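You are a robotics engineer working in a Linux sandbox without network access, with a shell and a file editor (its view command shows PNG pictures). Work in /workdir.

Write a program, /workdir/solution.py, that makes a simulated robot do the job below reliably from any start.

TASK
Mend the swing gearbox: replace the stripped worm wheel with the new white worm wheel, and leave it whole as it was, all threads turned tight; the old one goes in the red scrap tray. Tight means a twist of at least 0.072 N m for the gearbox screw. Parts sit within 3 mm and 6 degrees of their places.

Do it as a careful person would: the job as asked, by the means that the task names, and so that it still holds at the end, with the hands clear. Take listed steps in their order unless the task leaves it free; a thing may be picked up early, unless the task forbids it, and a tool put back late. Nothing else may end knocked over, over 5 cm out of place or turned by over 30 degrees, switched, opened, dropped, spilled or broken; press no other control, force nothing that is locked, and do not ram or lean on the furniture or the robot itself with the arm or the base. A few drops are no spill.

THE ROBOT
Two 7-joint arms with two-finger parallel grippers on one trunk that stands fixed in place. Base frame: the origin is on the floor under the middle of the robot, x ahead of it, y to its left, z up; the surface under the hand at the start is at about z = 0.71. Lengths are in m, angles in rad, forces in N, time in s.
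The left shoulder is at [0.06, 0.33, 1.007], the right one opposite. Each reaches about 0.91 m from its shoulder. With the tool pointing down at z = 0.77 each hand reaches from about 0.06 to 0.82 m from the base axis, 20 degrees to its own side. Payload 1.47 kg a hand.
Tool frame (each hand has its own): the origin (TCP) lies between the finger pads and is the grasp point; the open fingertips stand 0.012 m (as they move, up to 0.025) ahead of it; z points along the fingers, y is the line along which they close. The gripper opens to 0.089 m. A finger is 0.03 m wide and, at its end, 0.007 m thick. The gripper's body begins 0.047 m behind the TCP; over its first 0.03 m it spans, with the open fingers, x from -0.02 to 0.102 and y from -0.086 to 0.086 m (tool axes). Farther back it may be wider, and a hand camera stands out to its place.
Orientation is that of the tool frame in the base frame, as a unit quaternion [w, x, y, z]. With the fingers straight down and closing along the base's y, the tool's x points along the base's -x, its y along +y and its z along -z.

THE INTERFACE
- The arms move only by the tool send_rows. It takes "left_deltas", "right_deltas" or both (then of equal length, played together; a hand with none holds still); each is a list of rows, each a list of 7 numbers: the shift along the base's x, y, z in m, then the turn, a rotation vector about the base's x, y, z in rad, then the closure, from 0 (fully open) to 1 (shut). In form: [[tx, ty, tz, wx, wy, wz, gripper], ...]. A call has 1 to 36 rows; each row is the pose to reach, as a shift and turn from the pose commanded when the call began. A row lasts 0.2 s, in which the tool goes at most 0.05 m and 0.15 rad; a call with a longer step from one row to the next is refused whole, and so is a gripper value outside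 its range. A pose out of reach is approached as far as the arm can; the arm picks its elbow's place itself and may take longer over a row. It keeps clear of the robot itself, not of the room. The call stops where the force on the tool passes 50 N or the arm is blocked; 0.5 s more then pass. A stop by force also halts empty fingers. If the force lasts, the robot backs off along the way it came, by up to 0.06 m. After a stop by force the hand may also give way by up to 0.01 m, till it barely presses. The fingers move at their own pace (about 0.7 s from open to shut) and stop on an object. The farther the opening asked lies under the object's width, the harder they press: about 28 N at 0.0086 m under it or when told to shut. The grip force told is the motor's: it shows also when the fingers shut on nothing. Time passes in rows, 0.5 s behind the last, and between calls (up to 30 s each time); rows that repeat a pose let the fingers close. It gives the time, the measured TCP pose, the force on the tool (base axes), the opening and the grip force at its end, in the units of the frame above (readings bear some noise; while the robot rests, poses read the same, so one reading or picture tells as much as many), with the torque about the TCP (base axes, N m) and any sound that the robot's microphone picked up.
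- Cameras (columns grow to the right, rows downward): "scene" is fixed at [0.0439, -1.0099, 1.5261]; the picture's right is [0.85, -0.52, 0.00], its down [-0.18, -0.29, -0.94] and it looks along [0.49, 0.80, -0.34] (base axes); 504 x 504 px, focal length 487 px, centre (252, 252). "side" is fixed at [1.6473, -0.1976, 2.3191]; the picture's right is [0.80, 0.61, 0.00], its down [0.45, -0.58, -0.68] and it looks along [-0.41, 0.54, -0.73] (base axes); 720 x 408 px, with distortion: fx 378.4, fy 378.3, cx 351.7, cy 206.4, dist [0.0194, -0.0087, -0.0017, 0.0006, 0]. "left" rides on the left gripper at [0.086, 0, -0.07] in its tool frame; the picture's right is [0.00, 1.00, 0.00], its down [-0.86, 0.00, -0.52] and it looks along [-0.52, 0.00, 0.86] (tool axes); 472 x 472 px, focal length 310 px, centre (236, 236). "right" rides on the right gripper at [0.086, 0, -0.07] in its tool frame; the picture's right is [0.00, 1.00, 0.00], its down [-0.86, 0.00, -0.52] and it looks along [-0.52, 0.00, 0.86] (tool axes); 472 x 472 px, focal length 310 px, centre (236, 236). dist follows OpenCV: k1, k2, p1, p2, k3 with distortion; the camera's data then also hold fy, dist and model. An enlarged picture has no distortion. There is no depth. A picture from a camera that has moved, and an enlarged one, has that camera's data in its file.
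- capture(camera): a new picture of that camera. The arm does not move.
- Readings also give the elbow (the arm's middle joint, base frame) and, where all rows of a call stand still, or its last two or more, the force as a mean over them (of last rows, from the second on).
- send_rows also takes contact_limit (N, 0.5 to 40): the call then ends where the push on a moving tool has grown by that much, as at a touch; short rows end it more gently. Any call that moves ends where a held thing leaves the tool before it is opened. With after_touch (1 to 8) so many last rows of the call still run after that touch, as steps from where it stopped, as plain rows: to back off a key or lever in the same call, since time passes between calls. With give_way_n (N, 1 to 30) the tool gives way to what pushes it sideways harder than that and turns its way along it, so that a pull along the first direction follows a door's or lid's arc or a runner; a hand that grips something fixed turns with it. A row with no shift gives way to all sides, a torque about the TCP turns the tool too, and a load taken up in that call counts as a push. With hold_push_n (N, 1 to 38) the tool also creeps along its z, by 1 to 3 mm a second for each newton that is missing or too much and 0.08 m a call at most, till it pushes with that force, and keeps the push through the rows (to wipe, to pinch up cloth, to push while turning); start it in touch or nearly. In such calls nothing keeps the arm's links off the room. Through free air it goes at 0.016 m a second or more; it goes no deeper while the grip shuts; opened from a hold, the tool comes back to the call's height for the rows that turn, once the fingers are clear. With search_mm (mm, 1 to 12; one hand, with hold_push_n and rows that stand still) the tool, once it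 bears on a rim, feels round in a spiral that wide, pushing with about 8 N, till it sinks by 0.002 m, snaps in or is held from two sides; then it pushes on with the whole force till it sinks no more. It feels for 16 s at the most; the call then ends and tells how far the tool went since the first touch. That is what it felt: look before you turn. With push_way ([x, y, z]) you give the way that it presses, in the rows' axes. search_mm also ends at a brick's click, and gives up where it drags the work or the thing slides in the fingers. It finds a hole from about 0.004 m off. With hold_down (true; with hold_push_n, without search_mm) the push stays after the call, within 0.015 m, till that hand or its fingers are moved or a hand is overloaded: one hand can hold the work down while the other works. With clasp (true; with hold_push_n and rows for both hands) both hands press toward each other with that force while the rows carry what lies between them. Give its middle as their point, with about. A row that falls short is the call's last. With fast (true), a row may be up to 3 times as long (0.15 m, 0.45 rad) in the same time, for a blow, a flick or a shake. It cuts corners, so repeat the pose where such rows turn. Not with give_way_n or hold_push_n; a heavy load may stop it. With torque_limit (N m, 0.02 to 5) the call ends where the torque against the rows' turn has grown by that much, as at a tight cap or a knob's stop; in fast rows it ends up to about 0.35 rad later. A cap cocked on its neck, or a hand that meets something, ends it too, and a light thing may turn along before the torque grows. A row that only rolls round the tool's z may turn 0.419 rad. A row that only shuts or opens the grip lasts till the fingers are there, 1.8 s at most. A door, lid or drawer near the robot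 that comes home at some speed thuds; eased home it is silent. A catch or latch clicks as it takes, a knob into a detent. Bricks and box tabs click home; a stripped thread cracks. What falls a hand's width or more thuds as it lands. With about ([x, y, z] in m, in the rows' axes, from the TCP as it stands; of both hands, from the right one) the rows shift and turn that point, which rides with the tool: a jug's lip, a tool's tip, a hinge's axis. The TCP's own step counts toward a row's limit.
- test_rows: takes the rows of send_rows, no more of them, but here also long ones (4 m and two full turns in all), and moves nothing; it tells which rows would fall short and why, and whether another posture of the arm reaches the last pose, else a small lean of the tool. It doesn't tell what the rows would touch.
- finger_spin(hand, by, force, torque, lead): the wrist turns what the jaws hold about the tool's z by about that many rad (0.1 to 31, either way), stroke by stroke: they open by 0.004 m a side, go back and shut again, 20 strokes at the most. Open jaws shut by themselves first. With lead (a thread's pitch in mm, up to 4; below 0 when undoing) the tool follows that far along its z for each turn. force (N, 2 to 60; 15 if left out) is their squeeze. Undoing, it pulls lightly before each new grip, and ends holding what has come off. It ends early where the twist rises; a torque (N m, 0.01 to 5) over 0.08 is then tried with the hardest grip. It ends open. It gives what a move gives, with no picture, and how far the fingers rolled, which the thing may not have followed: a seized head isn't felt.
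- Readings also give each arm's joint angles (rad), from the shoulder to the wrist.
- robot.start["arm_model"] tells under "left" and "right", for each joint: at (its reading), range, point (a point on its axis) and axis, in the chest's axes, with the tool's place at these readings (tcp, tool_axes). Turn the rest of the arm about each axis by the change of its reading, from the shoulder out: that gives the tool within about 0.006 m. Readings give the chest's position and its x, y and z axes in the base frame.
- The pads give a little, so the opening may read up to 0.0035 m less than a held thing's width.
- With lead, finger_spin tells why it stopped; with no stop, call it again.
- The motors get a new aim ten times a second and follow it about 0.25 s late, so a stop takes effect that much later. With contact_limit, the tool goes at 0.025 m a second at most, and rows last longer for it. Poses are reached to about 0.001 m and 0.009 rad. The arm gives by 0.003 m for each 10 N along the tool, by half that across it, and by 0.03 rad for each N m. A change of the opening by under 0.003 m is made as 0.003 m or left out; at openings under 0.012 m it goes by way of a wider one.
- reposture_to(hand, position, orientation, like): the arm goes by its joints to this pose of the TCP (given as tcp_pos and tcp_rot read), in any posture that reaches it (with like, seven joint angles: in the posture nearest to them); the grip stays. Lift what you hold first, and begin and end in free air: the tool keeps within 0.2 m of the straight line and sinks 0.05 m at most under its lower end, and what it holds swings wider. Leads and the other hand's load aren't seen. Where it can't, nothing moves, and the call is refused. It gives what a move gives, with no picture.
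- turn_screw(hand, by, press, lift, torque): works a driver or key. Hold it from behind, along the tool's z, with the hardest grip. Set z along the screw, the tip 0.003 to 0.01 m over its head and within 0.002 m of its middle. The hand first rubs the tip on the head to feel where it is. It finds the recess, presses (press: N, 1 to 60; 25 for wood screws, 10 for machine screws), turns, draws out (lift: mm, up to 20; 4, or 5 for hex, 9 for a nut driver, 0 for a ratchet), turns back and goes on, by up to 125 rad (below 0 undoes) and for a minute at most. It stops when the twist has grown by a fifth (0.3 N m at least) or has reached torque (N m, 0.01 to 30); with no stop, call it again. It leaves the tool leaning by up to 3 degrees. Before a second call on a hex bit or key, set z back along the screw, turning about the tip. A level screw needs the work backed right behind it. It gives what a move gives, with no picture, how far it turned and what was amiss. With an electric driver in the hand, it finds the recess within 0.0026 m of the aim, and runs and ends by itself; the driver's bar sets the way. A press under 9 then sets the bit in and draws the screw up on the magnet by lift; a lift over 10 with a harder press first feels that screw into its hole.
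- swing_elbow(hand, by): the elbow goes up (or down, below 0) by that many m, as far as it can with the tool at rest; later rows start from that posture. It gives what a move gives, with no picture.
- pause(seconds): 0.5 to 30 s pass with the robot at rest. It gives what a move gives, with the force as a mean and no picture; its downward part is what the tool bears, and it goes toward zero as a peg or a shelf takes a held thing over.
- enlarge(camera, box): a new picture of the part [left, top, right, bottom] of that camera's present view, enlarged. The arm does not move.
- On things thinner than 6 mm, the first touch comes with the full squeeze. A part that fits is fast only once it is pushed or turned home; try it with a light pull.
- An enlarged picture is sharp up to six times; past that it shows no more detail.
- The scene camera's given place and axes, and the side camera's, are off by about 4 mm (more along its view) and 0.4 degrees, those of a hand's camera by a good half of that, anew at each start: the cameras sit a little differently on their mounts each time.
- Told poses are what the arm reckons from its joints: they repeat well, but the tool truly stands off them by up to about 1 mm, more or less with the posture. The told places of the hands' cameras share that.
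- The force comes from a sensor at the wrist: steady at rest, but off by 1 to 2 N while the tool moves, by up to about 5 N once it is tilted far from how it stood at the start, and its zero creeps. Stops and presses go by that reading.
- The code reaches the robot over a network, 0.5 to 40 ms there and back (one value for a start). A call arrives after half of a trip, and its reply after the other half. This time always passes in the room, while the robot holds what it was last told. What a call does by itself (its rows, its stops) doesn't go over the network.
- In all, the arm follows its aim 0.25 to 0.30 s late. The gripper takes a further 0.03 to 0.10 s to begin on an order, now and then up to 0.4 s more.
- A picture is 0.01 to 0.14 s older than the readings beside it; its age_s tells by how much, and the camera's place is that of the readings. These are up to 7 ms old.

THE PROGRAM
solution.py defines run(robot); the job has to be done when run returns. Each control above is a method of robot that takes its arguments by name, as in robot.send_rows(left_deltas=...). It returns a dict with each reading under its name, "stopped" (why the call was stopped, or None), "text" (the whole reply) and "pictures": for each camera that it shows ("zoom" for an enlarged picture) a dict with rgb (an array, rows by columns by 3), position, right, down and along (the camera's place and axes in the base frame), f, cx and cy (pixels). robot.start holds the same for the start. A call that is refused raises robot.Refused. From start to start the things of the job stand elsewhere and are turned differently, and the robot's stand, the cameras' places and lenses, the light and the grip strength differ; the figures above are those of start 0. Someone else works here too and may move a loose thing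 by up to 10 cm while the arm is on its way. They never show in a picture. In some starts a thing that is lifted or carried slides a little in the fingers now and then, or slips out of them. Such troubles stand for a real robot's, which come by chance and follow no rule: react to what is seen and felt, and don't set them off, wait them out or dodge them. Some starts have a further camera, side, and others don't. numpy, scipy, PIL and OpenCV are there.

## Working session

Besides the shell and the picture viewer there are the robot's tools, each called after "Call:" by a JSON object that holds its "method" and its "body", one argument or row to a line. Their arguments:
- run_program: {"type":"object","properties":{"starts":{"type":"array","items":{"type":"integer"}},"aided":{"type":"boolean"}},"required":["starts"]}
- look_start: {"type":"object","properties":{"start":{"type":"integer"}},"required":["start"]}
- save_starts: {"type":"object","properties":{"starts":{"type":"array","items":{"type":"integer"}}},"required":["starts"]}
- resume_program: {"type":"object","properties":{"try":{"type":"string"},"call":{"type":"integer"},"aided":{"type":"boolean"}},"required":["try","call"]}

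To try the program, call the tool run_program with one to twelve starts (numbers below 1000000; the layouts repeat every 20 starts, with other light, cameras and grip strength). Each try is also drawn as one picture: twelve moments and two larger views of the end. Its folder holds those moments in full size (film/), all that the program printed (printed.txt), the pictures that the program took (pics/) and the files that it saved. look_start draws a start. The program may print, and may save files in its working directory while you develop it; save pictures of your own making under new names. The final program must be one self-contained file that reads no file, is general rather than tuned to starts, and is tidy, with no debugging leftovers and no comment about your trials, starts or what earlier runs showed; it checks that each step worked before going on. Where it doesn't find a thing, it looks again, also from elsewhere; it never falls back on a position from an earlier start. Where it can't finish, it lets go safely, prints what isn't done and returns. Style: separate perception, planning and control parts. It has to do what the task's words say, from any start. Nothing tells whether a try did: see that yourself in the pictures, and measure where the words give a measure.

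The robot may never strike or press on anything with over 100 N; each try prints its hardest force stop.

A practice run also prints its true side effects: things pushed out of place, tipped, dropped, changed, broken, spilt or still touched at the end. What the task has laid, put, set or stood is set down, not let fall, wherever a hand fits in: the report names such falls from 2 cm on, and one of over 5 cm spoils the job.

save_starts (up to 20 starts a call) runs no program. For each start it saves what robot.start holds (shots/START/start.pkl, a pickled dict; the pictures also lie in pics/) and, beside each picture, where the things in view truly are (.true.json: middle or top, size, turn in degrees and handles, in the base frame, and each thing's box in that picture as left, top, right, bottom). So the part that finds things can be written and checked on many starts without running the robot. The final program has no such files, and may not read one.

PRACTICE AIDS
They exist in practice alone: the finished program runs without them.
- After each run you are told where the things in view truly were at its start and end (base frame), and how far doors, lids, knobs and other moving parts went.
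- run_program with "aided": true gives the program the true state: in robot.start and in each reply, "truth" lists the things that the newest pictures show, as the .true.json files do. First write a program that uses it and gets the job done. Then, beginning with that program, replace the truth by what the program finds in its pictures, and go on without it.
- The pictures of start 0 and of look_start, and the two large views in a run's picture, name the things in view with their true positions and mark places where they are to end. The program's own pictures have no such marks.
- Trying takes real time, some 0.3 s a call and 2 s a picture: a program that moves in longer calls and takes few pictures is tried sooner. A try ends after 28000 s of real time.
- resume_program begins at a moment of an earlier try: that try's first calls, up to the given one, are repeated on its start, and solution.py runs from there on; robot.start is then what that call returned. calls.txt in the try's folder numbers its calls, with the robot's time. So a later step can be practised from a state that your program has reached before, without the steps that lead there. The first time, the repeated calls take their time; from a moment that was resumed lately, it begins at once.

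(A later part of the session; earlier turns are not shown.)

View /workdir/tmp/m0.png

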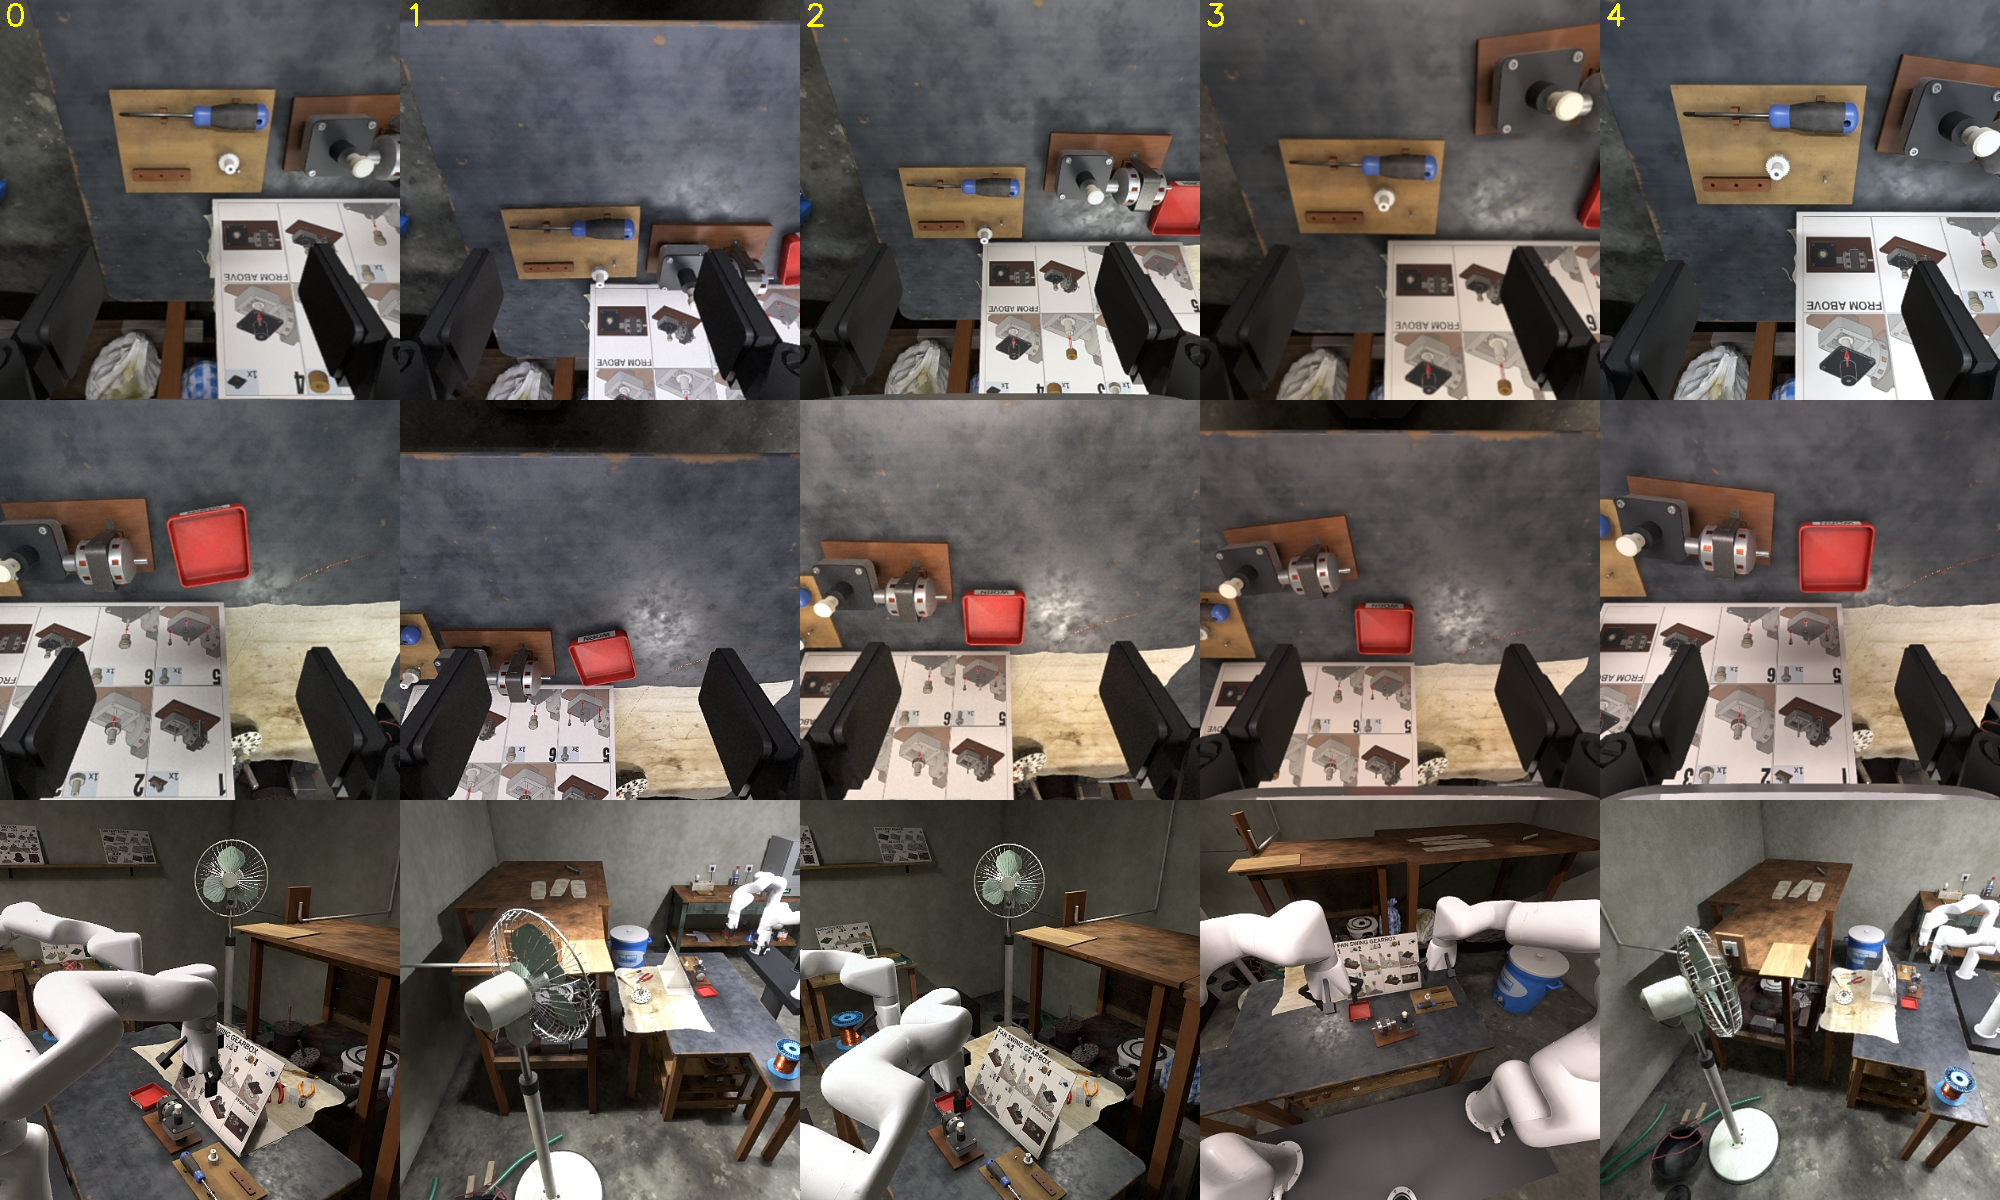

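View /workdir/tmp/m1.png

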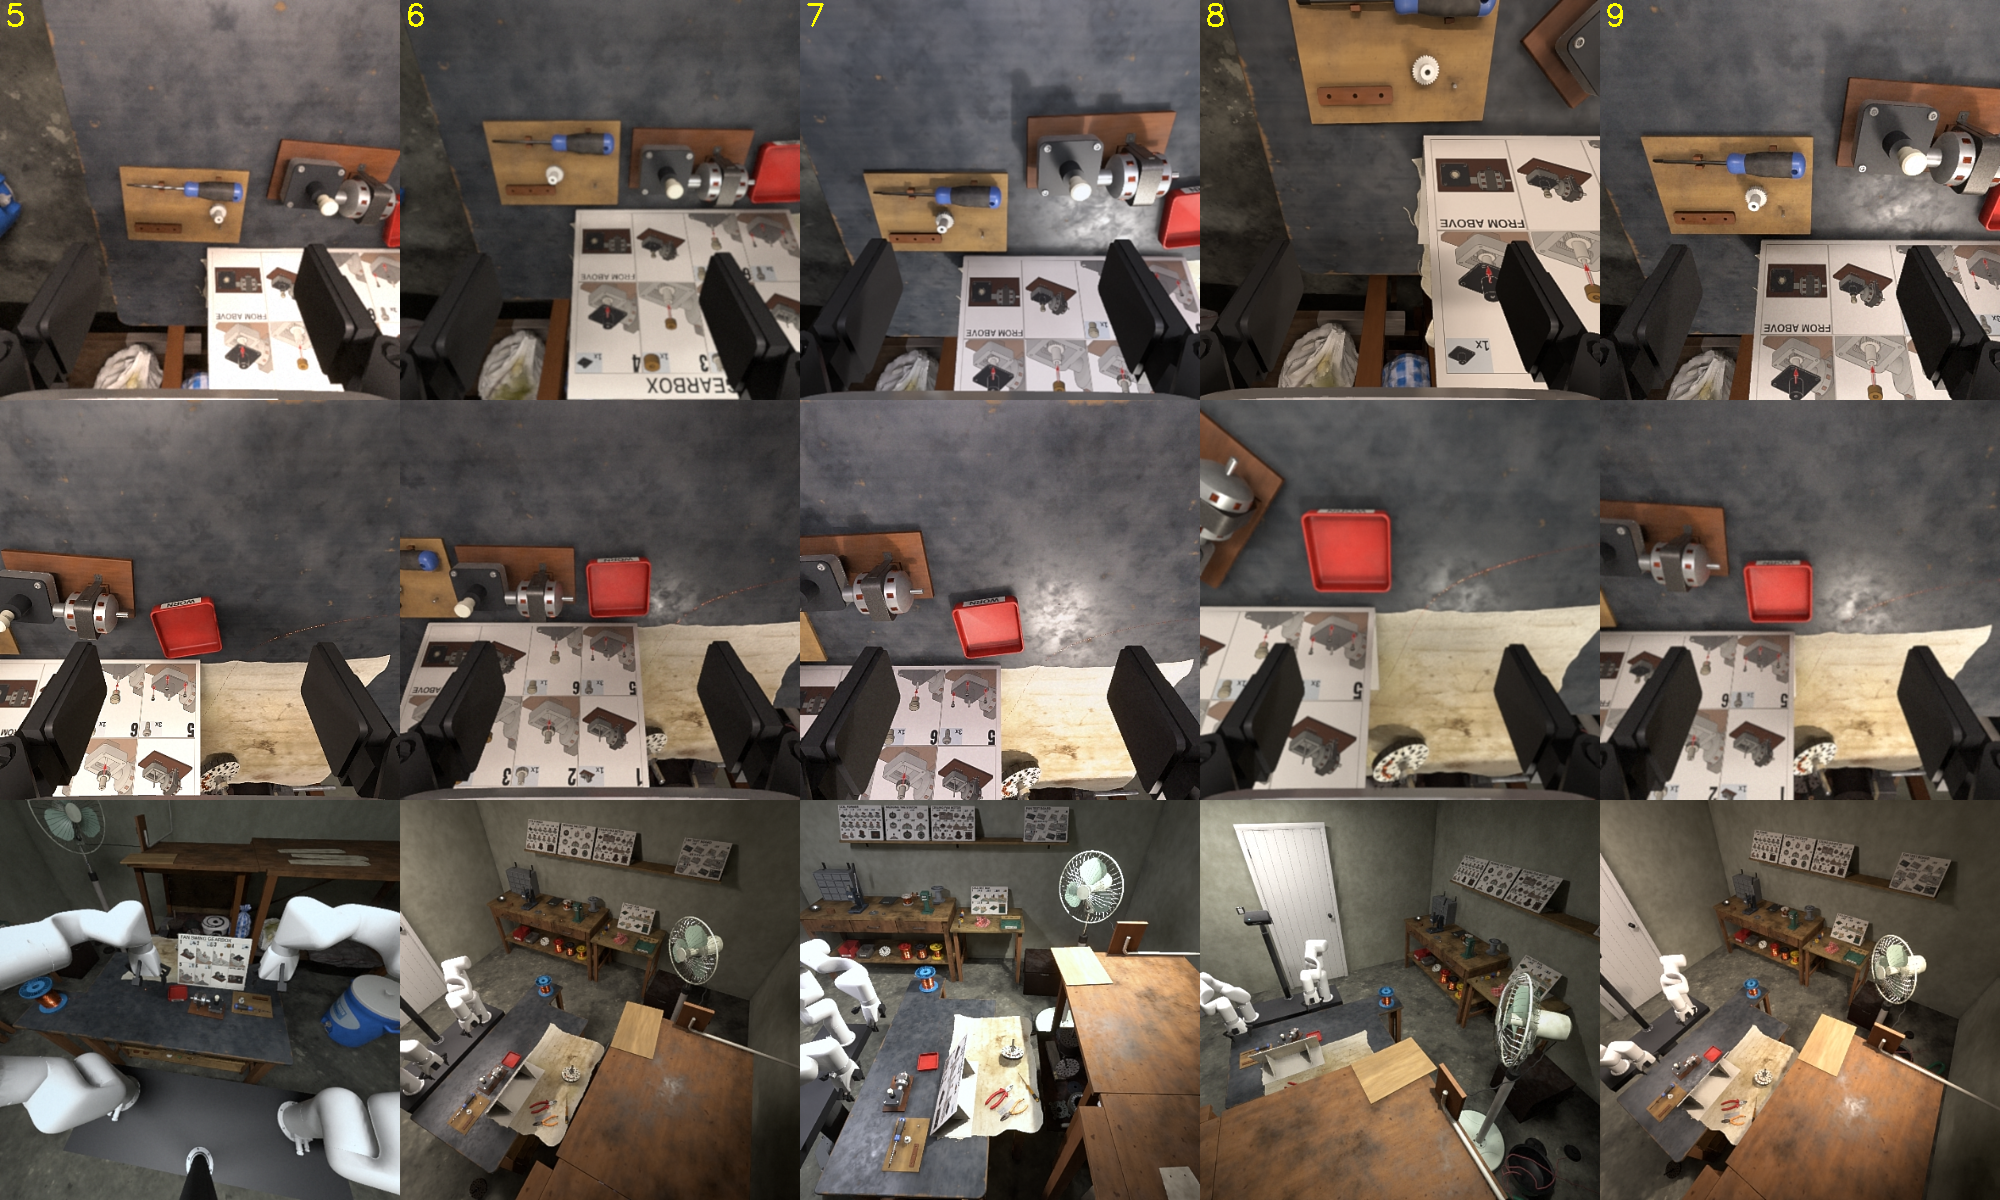

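View /workdir/tmp/m2.png

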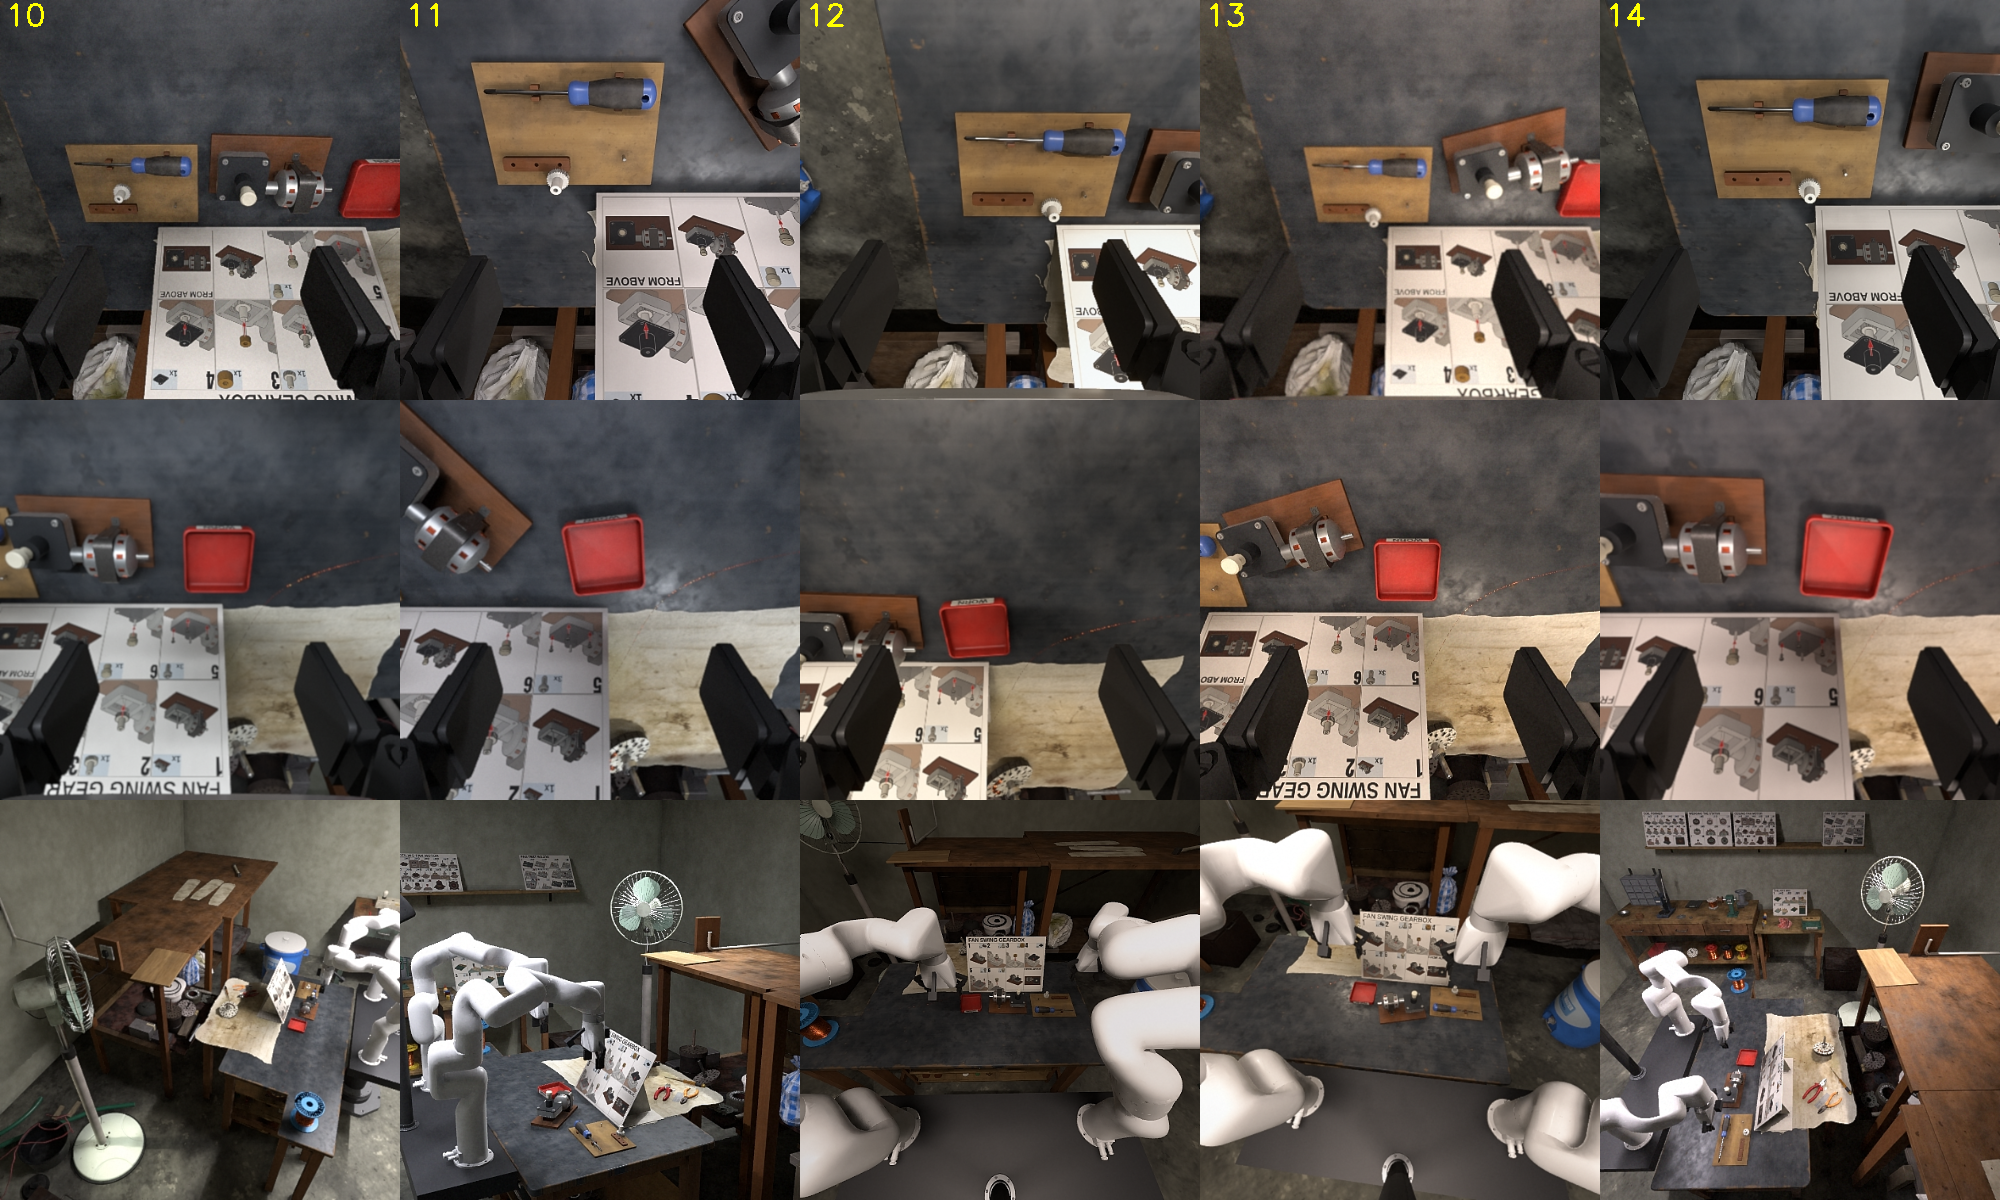

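View /workdir/tmp/m3.png

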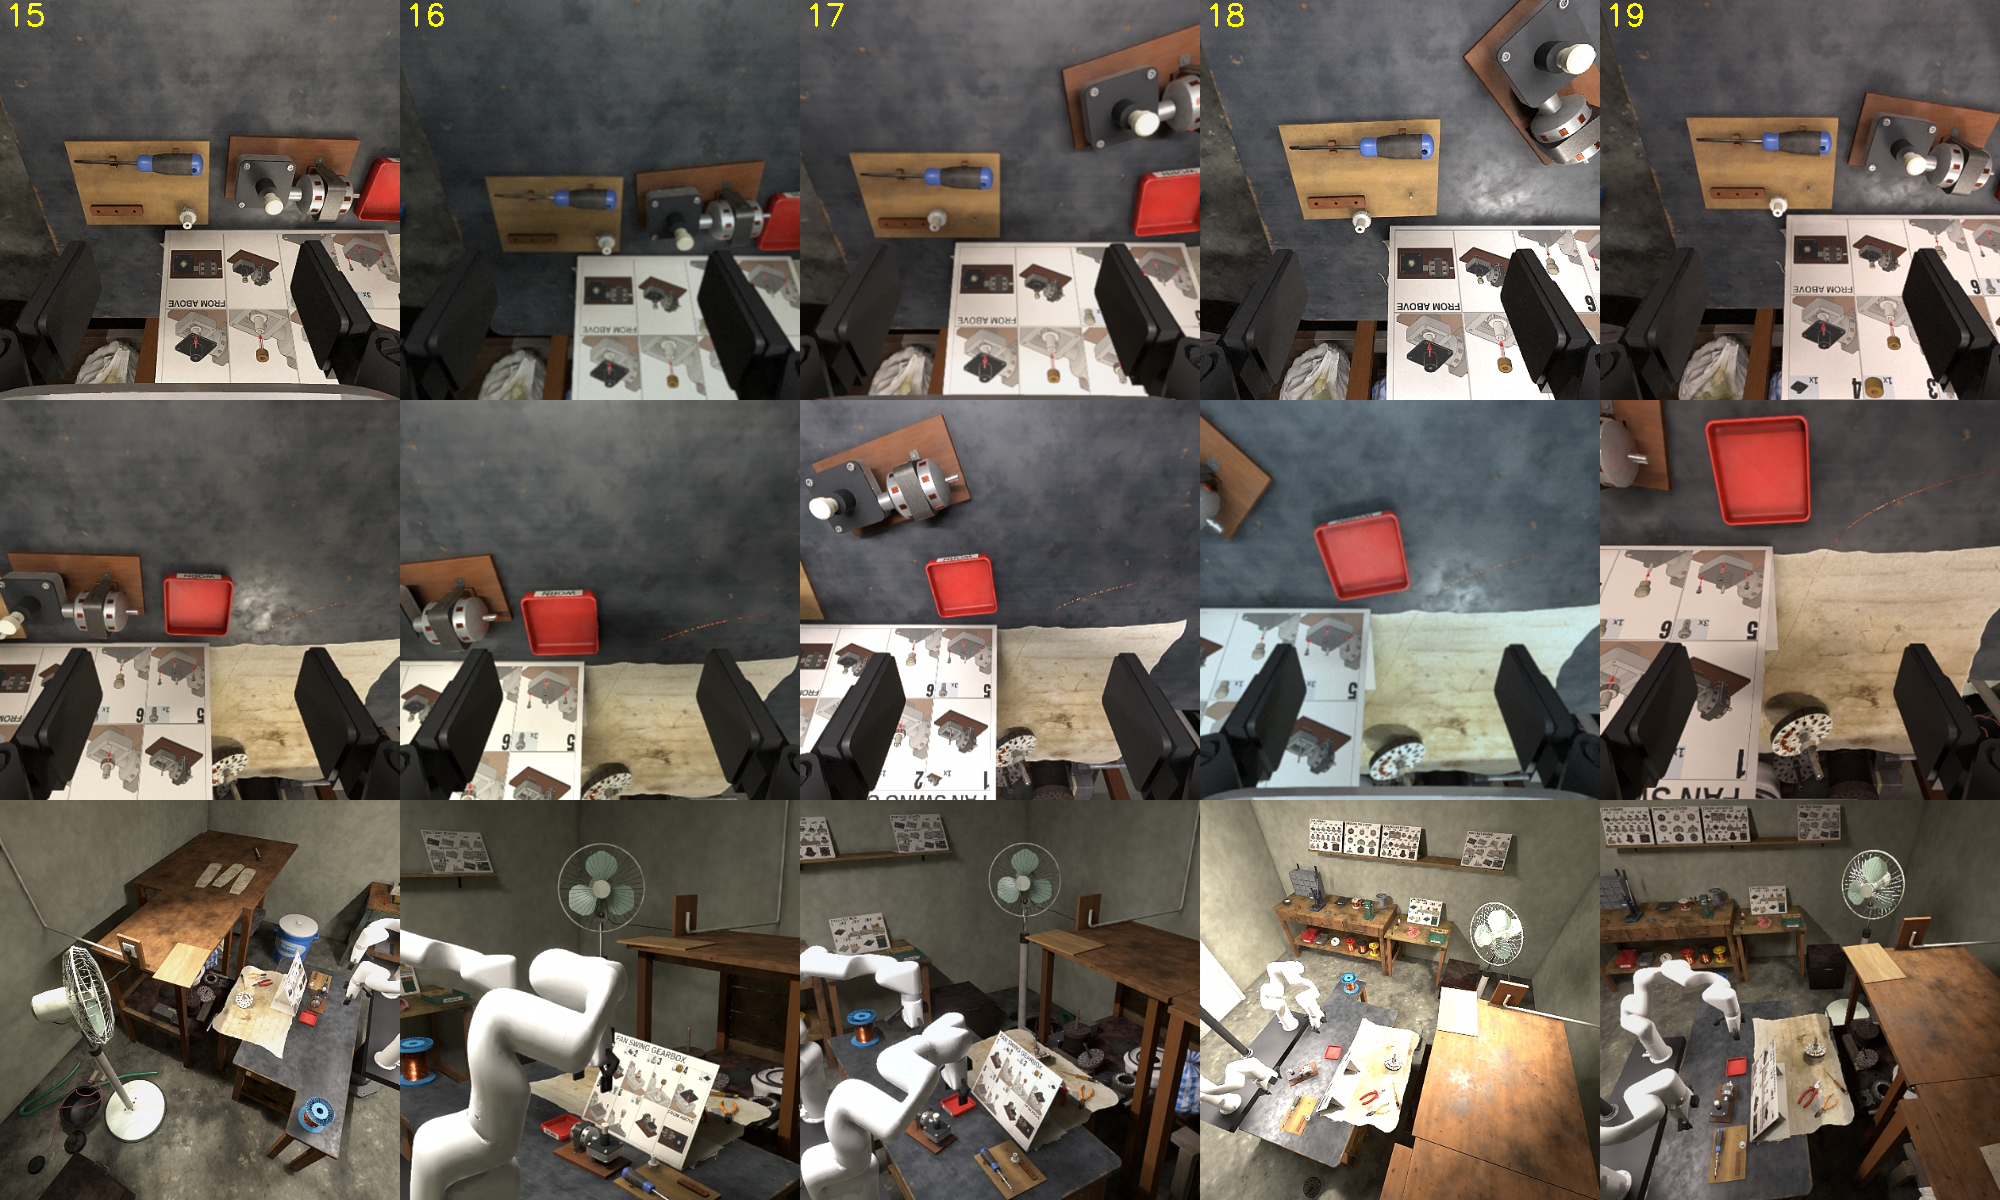

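```bash
cd /workdir; cat > tools/base.py <<'E'
import numpy as np, cv2, pickle
from scipy.spatial.transform import Rotation as Rot
def q2R(q): return Rot.from_quat([q[1],q[2],q[3],q[0]]).as_matrix()
def R2q(R):
    x,y,z,w=Rot.from_matrix(R).as_quat(); return [w,x,y,z]
DOWN=np.diag([-1.,1,-1])
def Rz(a): return Rot.from_rotvec([0,0,a]).as_matrix()
def Ry(a): return Rot.from_rotvec([0,a,0]).as_matrix()
def Rx(a): return Rot.from_rotvec([a,0,0]).as_matrix()
class Arm:
    def __init__(s,robot,hand):
        s.r=robot; s.h=hand; s.upd(robot.start); s.g=0.
    def upd(s,d):
        s.d=d; s.p=np.array(d[s.h+'_tcp_pos']); s.R=q2R(d[s.h+'_tcp_rot'])
        s.F=np.array(d[s.h+'_ft_force']); s.o=d[s.h+'_opening']
    def rows(s,p=None,R=None,g=None,step=0.04,astep=0.13,hold=0):
        p=s.p if p is None else np.array(p,float); R=s.R if R is None else R
        g=s.g if g is None else g
        dp=p-s.p; w=Rot.from_matrix(R@s.R.T).as_rotvec()
        n=int(max(1,np.ceil(np.linalg.norm(dp)/step),np.ceil(np.linalg.norm(w)/astep)))
        return [list(map(float,[*(dp*k/n),*(w*k/n),g])) for k in list(range(1,n+1))+[n]*hold]
    def go(s,p=None,R=None,g=None,step=0.04,astep=0.13,hold=0,**kw):
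        rows=s.rows(p,R,g,step,astep,hold)
        if g is not None: s.g=g
        d=s.r.send_rows(**{s.h+'_deltas':rows},**kw); s.upd(d)
        print('go',s.h,np.round(s.p,4),'F',s.F,'o',s.o,'stop',d['stopped'],list(d.get('pictures',{})))
        return d
def save(name,pic):
    cv2.imwrite(name+'.png',pic['rgb'][:,:,::-1]); pickle.dump(pic,open(name+'.pkl','wb'))
E
cat tools/base.py > solution.py; cat >> solution.py <<'E'
def run(robot):
    print(robot.start.get('truth'))
    R=Arm(robot,'right'); L=Arm(robot,'left')
    L.go([0.40,0.3,1.03])
    d=R.go([0.50,-0.1,0.98],Ry(-0.55)@DOWN)
    print(d['text']); print(d.keys())
    save('leaf',robot.capture(camera='right')['pictures']['right'])
    for i,b in enumerate([[0,100,236,336],[236,100,472,336],[118,150,354,386]]):
        d=robot.enlarge(camera='right',box=b); print(d['text']); save(f'leafz{i}',d['pictures']['zoom'])
        print({k:v for k,v in d['pictures']['zoom'].items() if k!='rgb'}, d['pictures']['zoom']['rgb'].shape)
    R.go([0.5,-0.151,0.9],DOWN)
    save('mot',robot.capture(camera='right')['pictures']['right'])
    save('motz',robot.enlarge(camera='right',box=[136,50,336,250])['pictures']['zoom'])
    R.go([0.5,-0.33,0.9],DOWN)
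    R.go([0.52,-0.33,0.82],DOWN)
    save('brd',robot.capture(camera='right')['pictures']['right'])
    save('brdz',robot.enlarge(camera='right',box=[236,100,436,300])['pictures']['zoom'])
    save('brdz2',robot.enlarge(camera='right',box=[36,100,236,300])['pictures']['zoom'])
    save('brdz3',robot.enlarge(camera='right',box=[0,0,236,200])['pictures']['zoom'])
    R.go([0.5,-0.33,0.95],DOWN)
E
```

```text
(no output)
```

Call:
{"method": "run_program", "body": {
  "starts": [0],
  "aided": true
}}

```text
start 0: the program ran to its end; ended at 10 s after 16 calls; force stops 0; side effects: none; picture: runs/002_start0/film.png
truly, at the start (base frame, m): pedestal fan motor middle [0.497, -0.101, 0.766], turned -88.0 degrees; white worm wheel middle [0.536, -0.286, 0.736], turned 135.0 degrees; black gearbox cover middle [0.498, -0.151, 0.788], turned -88.0 degrees; gearbox screw middle [0.466, -0.122, 0.773], turned -88.0 degrees; gearbox screw middle [0.468, -0.182, 0.773], turned -88.0 degrees; gearbox screw middle [0.53, -0.18, 0.773], turned -88.0 degrees; cream pull knob middle [0.498, -0.151, 0.823], turned -88.0 degrees; gear scrap top [0.509, 0.087, 0.714], turned -80.0 degrees; blue screwdriver middle [0.467, -0.34, 0.733], turned -90.0 degrees; gear board middle [0.515, -0.34, 0.721], turned -90.0 degrees; red scrap tray middle [0.509, 0.087, 0.722], turned -80.0 degrees; gearbox leaflet middle [0.706, -0.098, 0.844], turned -90.0 degrees; copper wire middle [0.63, 0.333, 0.718]
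truly, at the end (base frame, m): pedestal fan motor middle [0.497, -0.101, 0.766], turned -88.0 degrees; white worm wheel middle [0.536, -0.286, 0.736], turned 135.0 degrees; black gearbox cover middle [0.498, -0.151, 0.788], turned -88.0 degrees; gearbox screw middle [0.466, -0.122, 0.773], turned -88.0 degrees; gearbox screw middle [0.468, -0.182, 0.773], turned -88.0 degrees; gearbox screw middle [0.53, -0.18, 0.773], turned -88.0 degrees; cream pull knob middle [0.498, -0.151, 0.823], turned -88.0 degrees; gear scrap top [0.509, 0.087, 0.714], turned -80.0 degrees; blue screwdriver middle [0.467, -0.34, 0.733], turned -90.0 degrees; gear board middle [0.515, -0.34, 0.721], turned -90.0 degrees; gearbox leaflet middle [0.706, -0.098, 0.844], turned -90.0 degrees; copper wire middle [0.63, 0.333, 0.718]; red scrap tray middle [0.509, 0.087, 0.722], turned -80.0 degrees
.0889 stop None []
go right [ 0.4991 -0.1001  0.979 ] F [-0.7  0.1 -0.6] o 0.0889 stop None []
time_s: 3.5
left_tcp_pos: [0.3999, 0.3001, 1.0299]
left_tcp_rot: [0.0, 0.0, 1.0, 0.0]
left_ft_force: [0.1, -0.1, 0.3]
left_torque: [0.02, 0.02, -0.01]
left_opening: 0.0889
left_grip_force: 0.0
left_joint angles: [0.325, -0.478, -0.194, 2.306, -0.093, 1.309, -2.965]
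left_elbow: [-0.021, 0.3679, 1.2912]
right_tcp_pos: [0.4991, -0.1001, 0.979]
right_tcp_rot: [0.273, 0.002, 0.962, -0.001]
right_ft_force: [-0.7, 0.1, -0.6]
right_torque: [-0.03, -0.14, 0.01]
right_opening: 0.0889
right_grip_force: 0.1
right_joint angles: [1.175, -0.22, -0.599, 2.36, -0.759, 0.611, -2.023]
right_elbow: [0.079, -0.3612, 1.302]
right joints allow a turn about the tool's z of: [5.236, -1.047]
chest position: [0.0, -0.0001, 1.007]
chest axes: [[1.0, 0.0, 0.0001], [0.0, 1.0, 0.0002], [-0.0001, -0.0002, 1.0]]
dict_keys(['stopped', 'text', 'time_s', 'left_tcp_pos', 'left_tcp_rot', 'left_ft_force', 'left_torque', 'left_opening', 'left_grip_force', 'left_joint angles', 'left_elbow', 'right_tcp_pos', 'right_tcp_rot', 'right_ft_force', 'right_torque', 'right_opening', 'right_grip_force', 'right_joint angles', 'right_elbow', "right joints allow a turn about the tool's z of", 'chest position', 'chest axes', 'truth', 'pictures'])
2.00 times; it has an f, cx and cy of its own
{'position': array([ 0.3886, -0.1   ,  0.9939]), 'right': array([1.9e-03, 1.0e+00, 2.0e-04]), 'down': array([ 0.4559, -0.001 ,  0.89  ]), 'along': array([ 0.89  , -0.0017, -0.4559]), 'f': 619.0, 'cx': 472.0, 'cy': 272.0, 'age_s': 0.031} (472, 472, 3)
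2.00 times; it has an f, cx and cy of its own
{'position': array([ 0.3885, -0.1   ,  0.9939]), 'right': array([1.5e-03, 1.0e+00, 4.0e-04]), 'down': array([ 0.4558, -0.001 ,  0.8901]), 'along': array([ 0.8901, -0.0012, -0.4558]), 'f': 619.0, 'cx': 0.0, 'cy': 272.0, 'age_s': 0.048} (472, 472, 3)
2.00 times; it has an f, cx and cy of its own
{'position': array([ 0.3884, -0.1001,  0.9939]), 'right': array([1.4e-03, 1.0e+00, 8.0e-04]), 'down': array([ 0.4558, -0.0013,  0.8901]), 'along': array([ 0.8901, -0.0009, -0.4558]), 'f': 619.0, 'cx': 236.0, 'cy': 172.0, 'age_s': 0.031} (472, 472, 3)
go right [ 0.5011 -0.1503  0.9007] F [ 0.   0.2 -0.1] o 0.0889 stop None []
go right [ 0.4997 -0.3309  0.8996] F [ 0.  -0.3  0.2] o 0.0889 stop None []
go right [ 0.5204 -0.3293  0.8203] F [-0.1  0.   0.4] o 0.0889 stop None []
go right [ 0.4998 -0.3308  0.9505] F [-0.4 -0.1  0. ] o 0.0889 stop None []
```

```bash
cd /workdir; ls -R runs/002_start0 | head -80; cat runs/002_start0/calls.txt; head -c 3000 runs/002_start0/printed.txt
cat > tools/grid.py <<'E'
import cv2,numpy as np,sys
# grid.py out cols size files...
out=sys.argv[1]; cols=int(sys.argv[2]); sz=int(sys.argv[3]); fs=sys.argv[4:]
ims=[]
for f in fs:
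    im=cv2.imread(f)
    if im is None: print('missing',f); continue
    k=sz/max(im.shape[:2]); im=cv2.resize(im,None,fx=k,fy=k,interpolation=cv2.INTER_CUBIC if k>1 else cv2.INTER_AREA)
    c=np.zeros((sz,sz,3),np.uint8); c[:im.shape[0],:im.shape[1]]=im[:sz,:sz]
    lab='/'.join([p for p in f.split('/') if p not in('runs','pics')])[-34:]
    cv2.putText(c,lab,(3,14),0,0.45,(0,255,255),1); ims.append(c)
while len(ims)%cols: ims.append(np.zeros((sz,sz,3),np.uint8))
cv2.imwrite(out,np.vstack([np.hstack(ims[i:i+cols]) for i in range(0,len(ims),cols)]))
E
```

```text
runs/002_start0:
brd.pkl
brd.png
brdz.pkl
brdz.png
brdz2.pkl
brdz2.png
brdz3.pkl
brdz3.png
calls.txt
film
film.png
leaf.pkl
leaf.png
leafz0.pkl
leafz0.png
leafz1.pkl
leafz1.png
leafz2.pkl
leafz2.png
mot.pkl
mot.png
motz.pkl
motz.png
pics
printed.txt
solution.py

runs/002_start0/film:
00_0s.png
01_0s.png
02_0s.png
03_5s.png
04_5s.png
05_5s.png
06_5s.png
07_5s.png
08_5s.png
09_10s.png
10_10s.png
11_10s.png

runs/002_start0/pics:
000_left.json
000_left.png
000_right.json
000_right.png
000_scene.json
000_scene.png
000_side.json
000_side.png
003_right.json
003_right.png
004_zoom.json
004_zoom.png
005_zoom.json
005_zoom.png
006_zoom.json
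006_zoom.png
009_right.json
009_right.png
010_zoom.json
010_zoom.png
013_right.json
013_right.png
014_zoom.json
014_zoom.png
015_zoom.json
015_zoom.png
016_zoom.json
016_zoom.png
1 1.8 s send_rows
2 3.5 s send_rows
3 3.5 s capture
4 3.6 s enlarge
5 3.6 s enlarge
6 3.7 s enlarge
7 5.3 s send_rows
8 5.3 s capture
9 5.3 s enlarge
10 7.0 s send_rows
11 8.4 s send_rows
12 8.4 s capture
13 8.5 s enlarge
14 8.5 s enlarge
15 8.6 s enlarge
16 10.0 s send_rows
[{'name': 'pedestal fan motor', 'centre': [0.497, -0.101, 0.766], 'size': [0.2, 0.11, 0.112], 'yaw': -88.0, 'tilt': 0, 'foot_top_z': [0.71, 0.822]}, {'name': 'white worm wheel', 'centre': [0.536, -0.286, 0.736], 'size': [0.029, 0.029, 0.036], 'yaw': 135.0, 'tilt': 0, 'foot_top_z': [0.718, 0.754]}, {'name': 'black gearbox cover', 'centre': [0.498, -0.151, 0.788], 'size': [0.078, 0.076, 0.031], 'yaw': -88.0, 'tilt': 0, 'foot_top_z': [0.773, 0.804]}, {'name': 'gearbox screw', 'centre': [0.466, -0.122, 0.773], 'size': [0.009, 0.009, 0.015], 'yaw': -88.0, 'tilt': 0, 'foot_top_z': [0.765, 0.78]}, {'name': 'gearbox screw', 'centre': [0.468, -0.182, 0.773], 'size': [0.009, 0.009, 0.015], 'yaw': -88.0, 'tilt': 0, 'foot_top_z': [0.765, 0.78]}, {'name': 'gearbox screw', 'centre': [0.53, -0.18, 0.773], 'size': [0.009, 0.009, 0.015], 'yaw': -88.0, 'tilt': 0, 'foot_top_z': [0.765, 0.78]}, {'name': 'cream pull knob', 'centre': [0.498, -0.151, 0.823], 'size': [0.022, 0.022, 0.026], 'yaw': -88.0, 'tilt': 0, 'foot_top_z': [0.81, 0.836]}, {'name': 'gear scrap', 'top': [0.509, 0.087, 0.714], 'size': [0.104, 0.104], 'yaw': -80.0}, {'name': 'blue screwdriver', 'centre': [0.467, -0.34, 0.733], 'size': [0.204, 0.034, 0.031], 'yaw': -90.0, 'tilt': 0, 'foot_top_z': [0.718, 0.749], 'handles': [[0.467, -0.284, 0.733]]}, {'name': 'gear board', 'centre':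 [0.515, -0.34, 0.721], 'size': [0.225, 0.16, 0.022], 'yaw': -90.0, 'tilt': 0, 'foot_top_z': [0.71, 0.732]}, {'name': 'red scrap tray', 'centre': [0.509, 0.087, 0.722], 'size': [0.11, 0.11, 0.025], 'yaw': -80.0, 'tilt': 0, 'foot_top_z': [0.71, 0.735]}, {'name': 'gearbox leaflet', 'centre': [0.706, -0.098, 0.844], 'size': [0.42, 0.193, 0.265], 'yaw': -90.0, 'tilt': 0, 'foot_top_z': [0.711, 0.976]}, {'name': 'copper wire', 'centre': [0.63, 0.333, 0.718], 'corners': [[0.967, 0.082, 0.748], [0.35, 0.745, 0.754], [0.35, 0.745, 0.754], [0.923, 0.067, 0.711]], 'top_z': 0.778}]
go left [0.3988 0.3001 1.0302] F [ 0.  -0.7  0.2] o 0.0889 stop None []
go right [ 0.4991 -0.1001  0.979 ] F [-0.7  0.1 -0.6] o 0.0889 stop None []
time_s: 3.5
left_tcp_pos: [0.3999, 0.3001, 1.0299]
left_tcp_rot: [0.0, 0.0, 1.0, 0.0]
left_ft_force: [0.1, -0.1, 0.3]
left_torque: [0.02, 0.02, -0.01]
left_opening: 0.0889
left_grip_force: 0.0
left_joint angles: [0.325, -0.478, -0.194, 2.306, -0.093, 1.309, -2.965]
left_elbow: [-0.021, 0.3679, 1.2912]
right_tcp_pos: [0.4991, -0.1001, 0.979]
right_tcp_rot: [0.273, 0.002, 0.962, -0.001]
right_ft_force: [-0.7, 0.1, -0.6]
right_torque: [-0.03, -0.14, 0.01]
right_opening: 0.0889
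right_grip_force: 0.1
right_joint angles: [1.175, -0.22, -0.599, 2.36, -0.759, 0.611, -2.023]
right_elbow: [0.079, -0.3612, 1.302]
right joints allow a turn about the tool's z of: [5.236, -1.047]
chest position: [0.0, -0.0001, 1.007]
chest axes: [[1.0, 0.0, 0.0001], [0.0, 1.0, 0.0002], [-0.0001, -0.0002, 1.0]]
dict_keys(['stopped', 'text', 'time_s', 'left_tcp_pos', 'left_tcp_rot', 'left_ft_force', 'left_torque', 'left_opening', 'left_grip_force',
```

```bash
cd /workdir; python3 - <<'E'
import cv2
for n in ['leaf','leafz0','leafz1','leafz2']:
    im=cv2.imread(f'runs/002_start0/{n}.png'); cv2.imwrite(f'tmp/{n}.png',im[::-1,::-1])
E
python3 tools/grid.py tmp/a.png 2 800 tmp/leaf.png tmp/leafz0.png tmp/leafz1.png tmp/leafz2.png; python3 tools/grid.py tmp/b.png 3 640 runs/002_start0/{mot,motz,brd,brdz,brdz2,brdz3}.png
```

```text
(no output)
```

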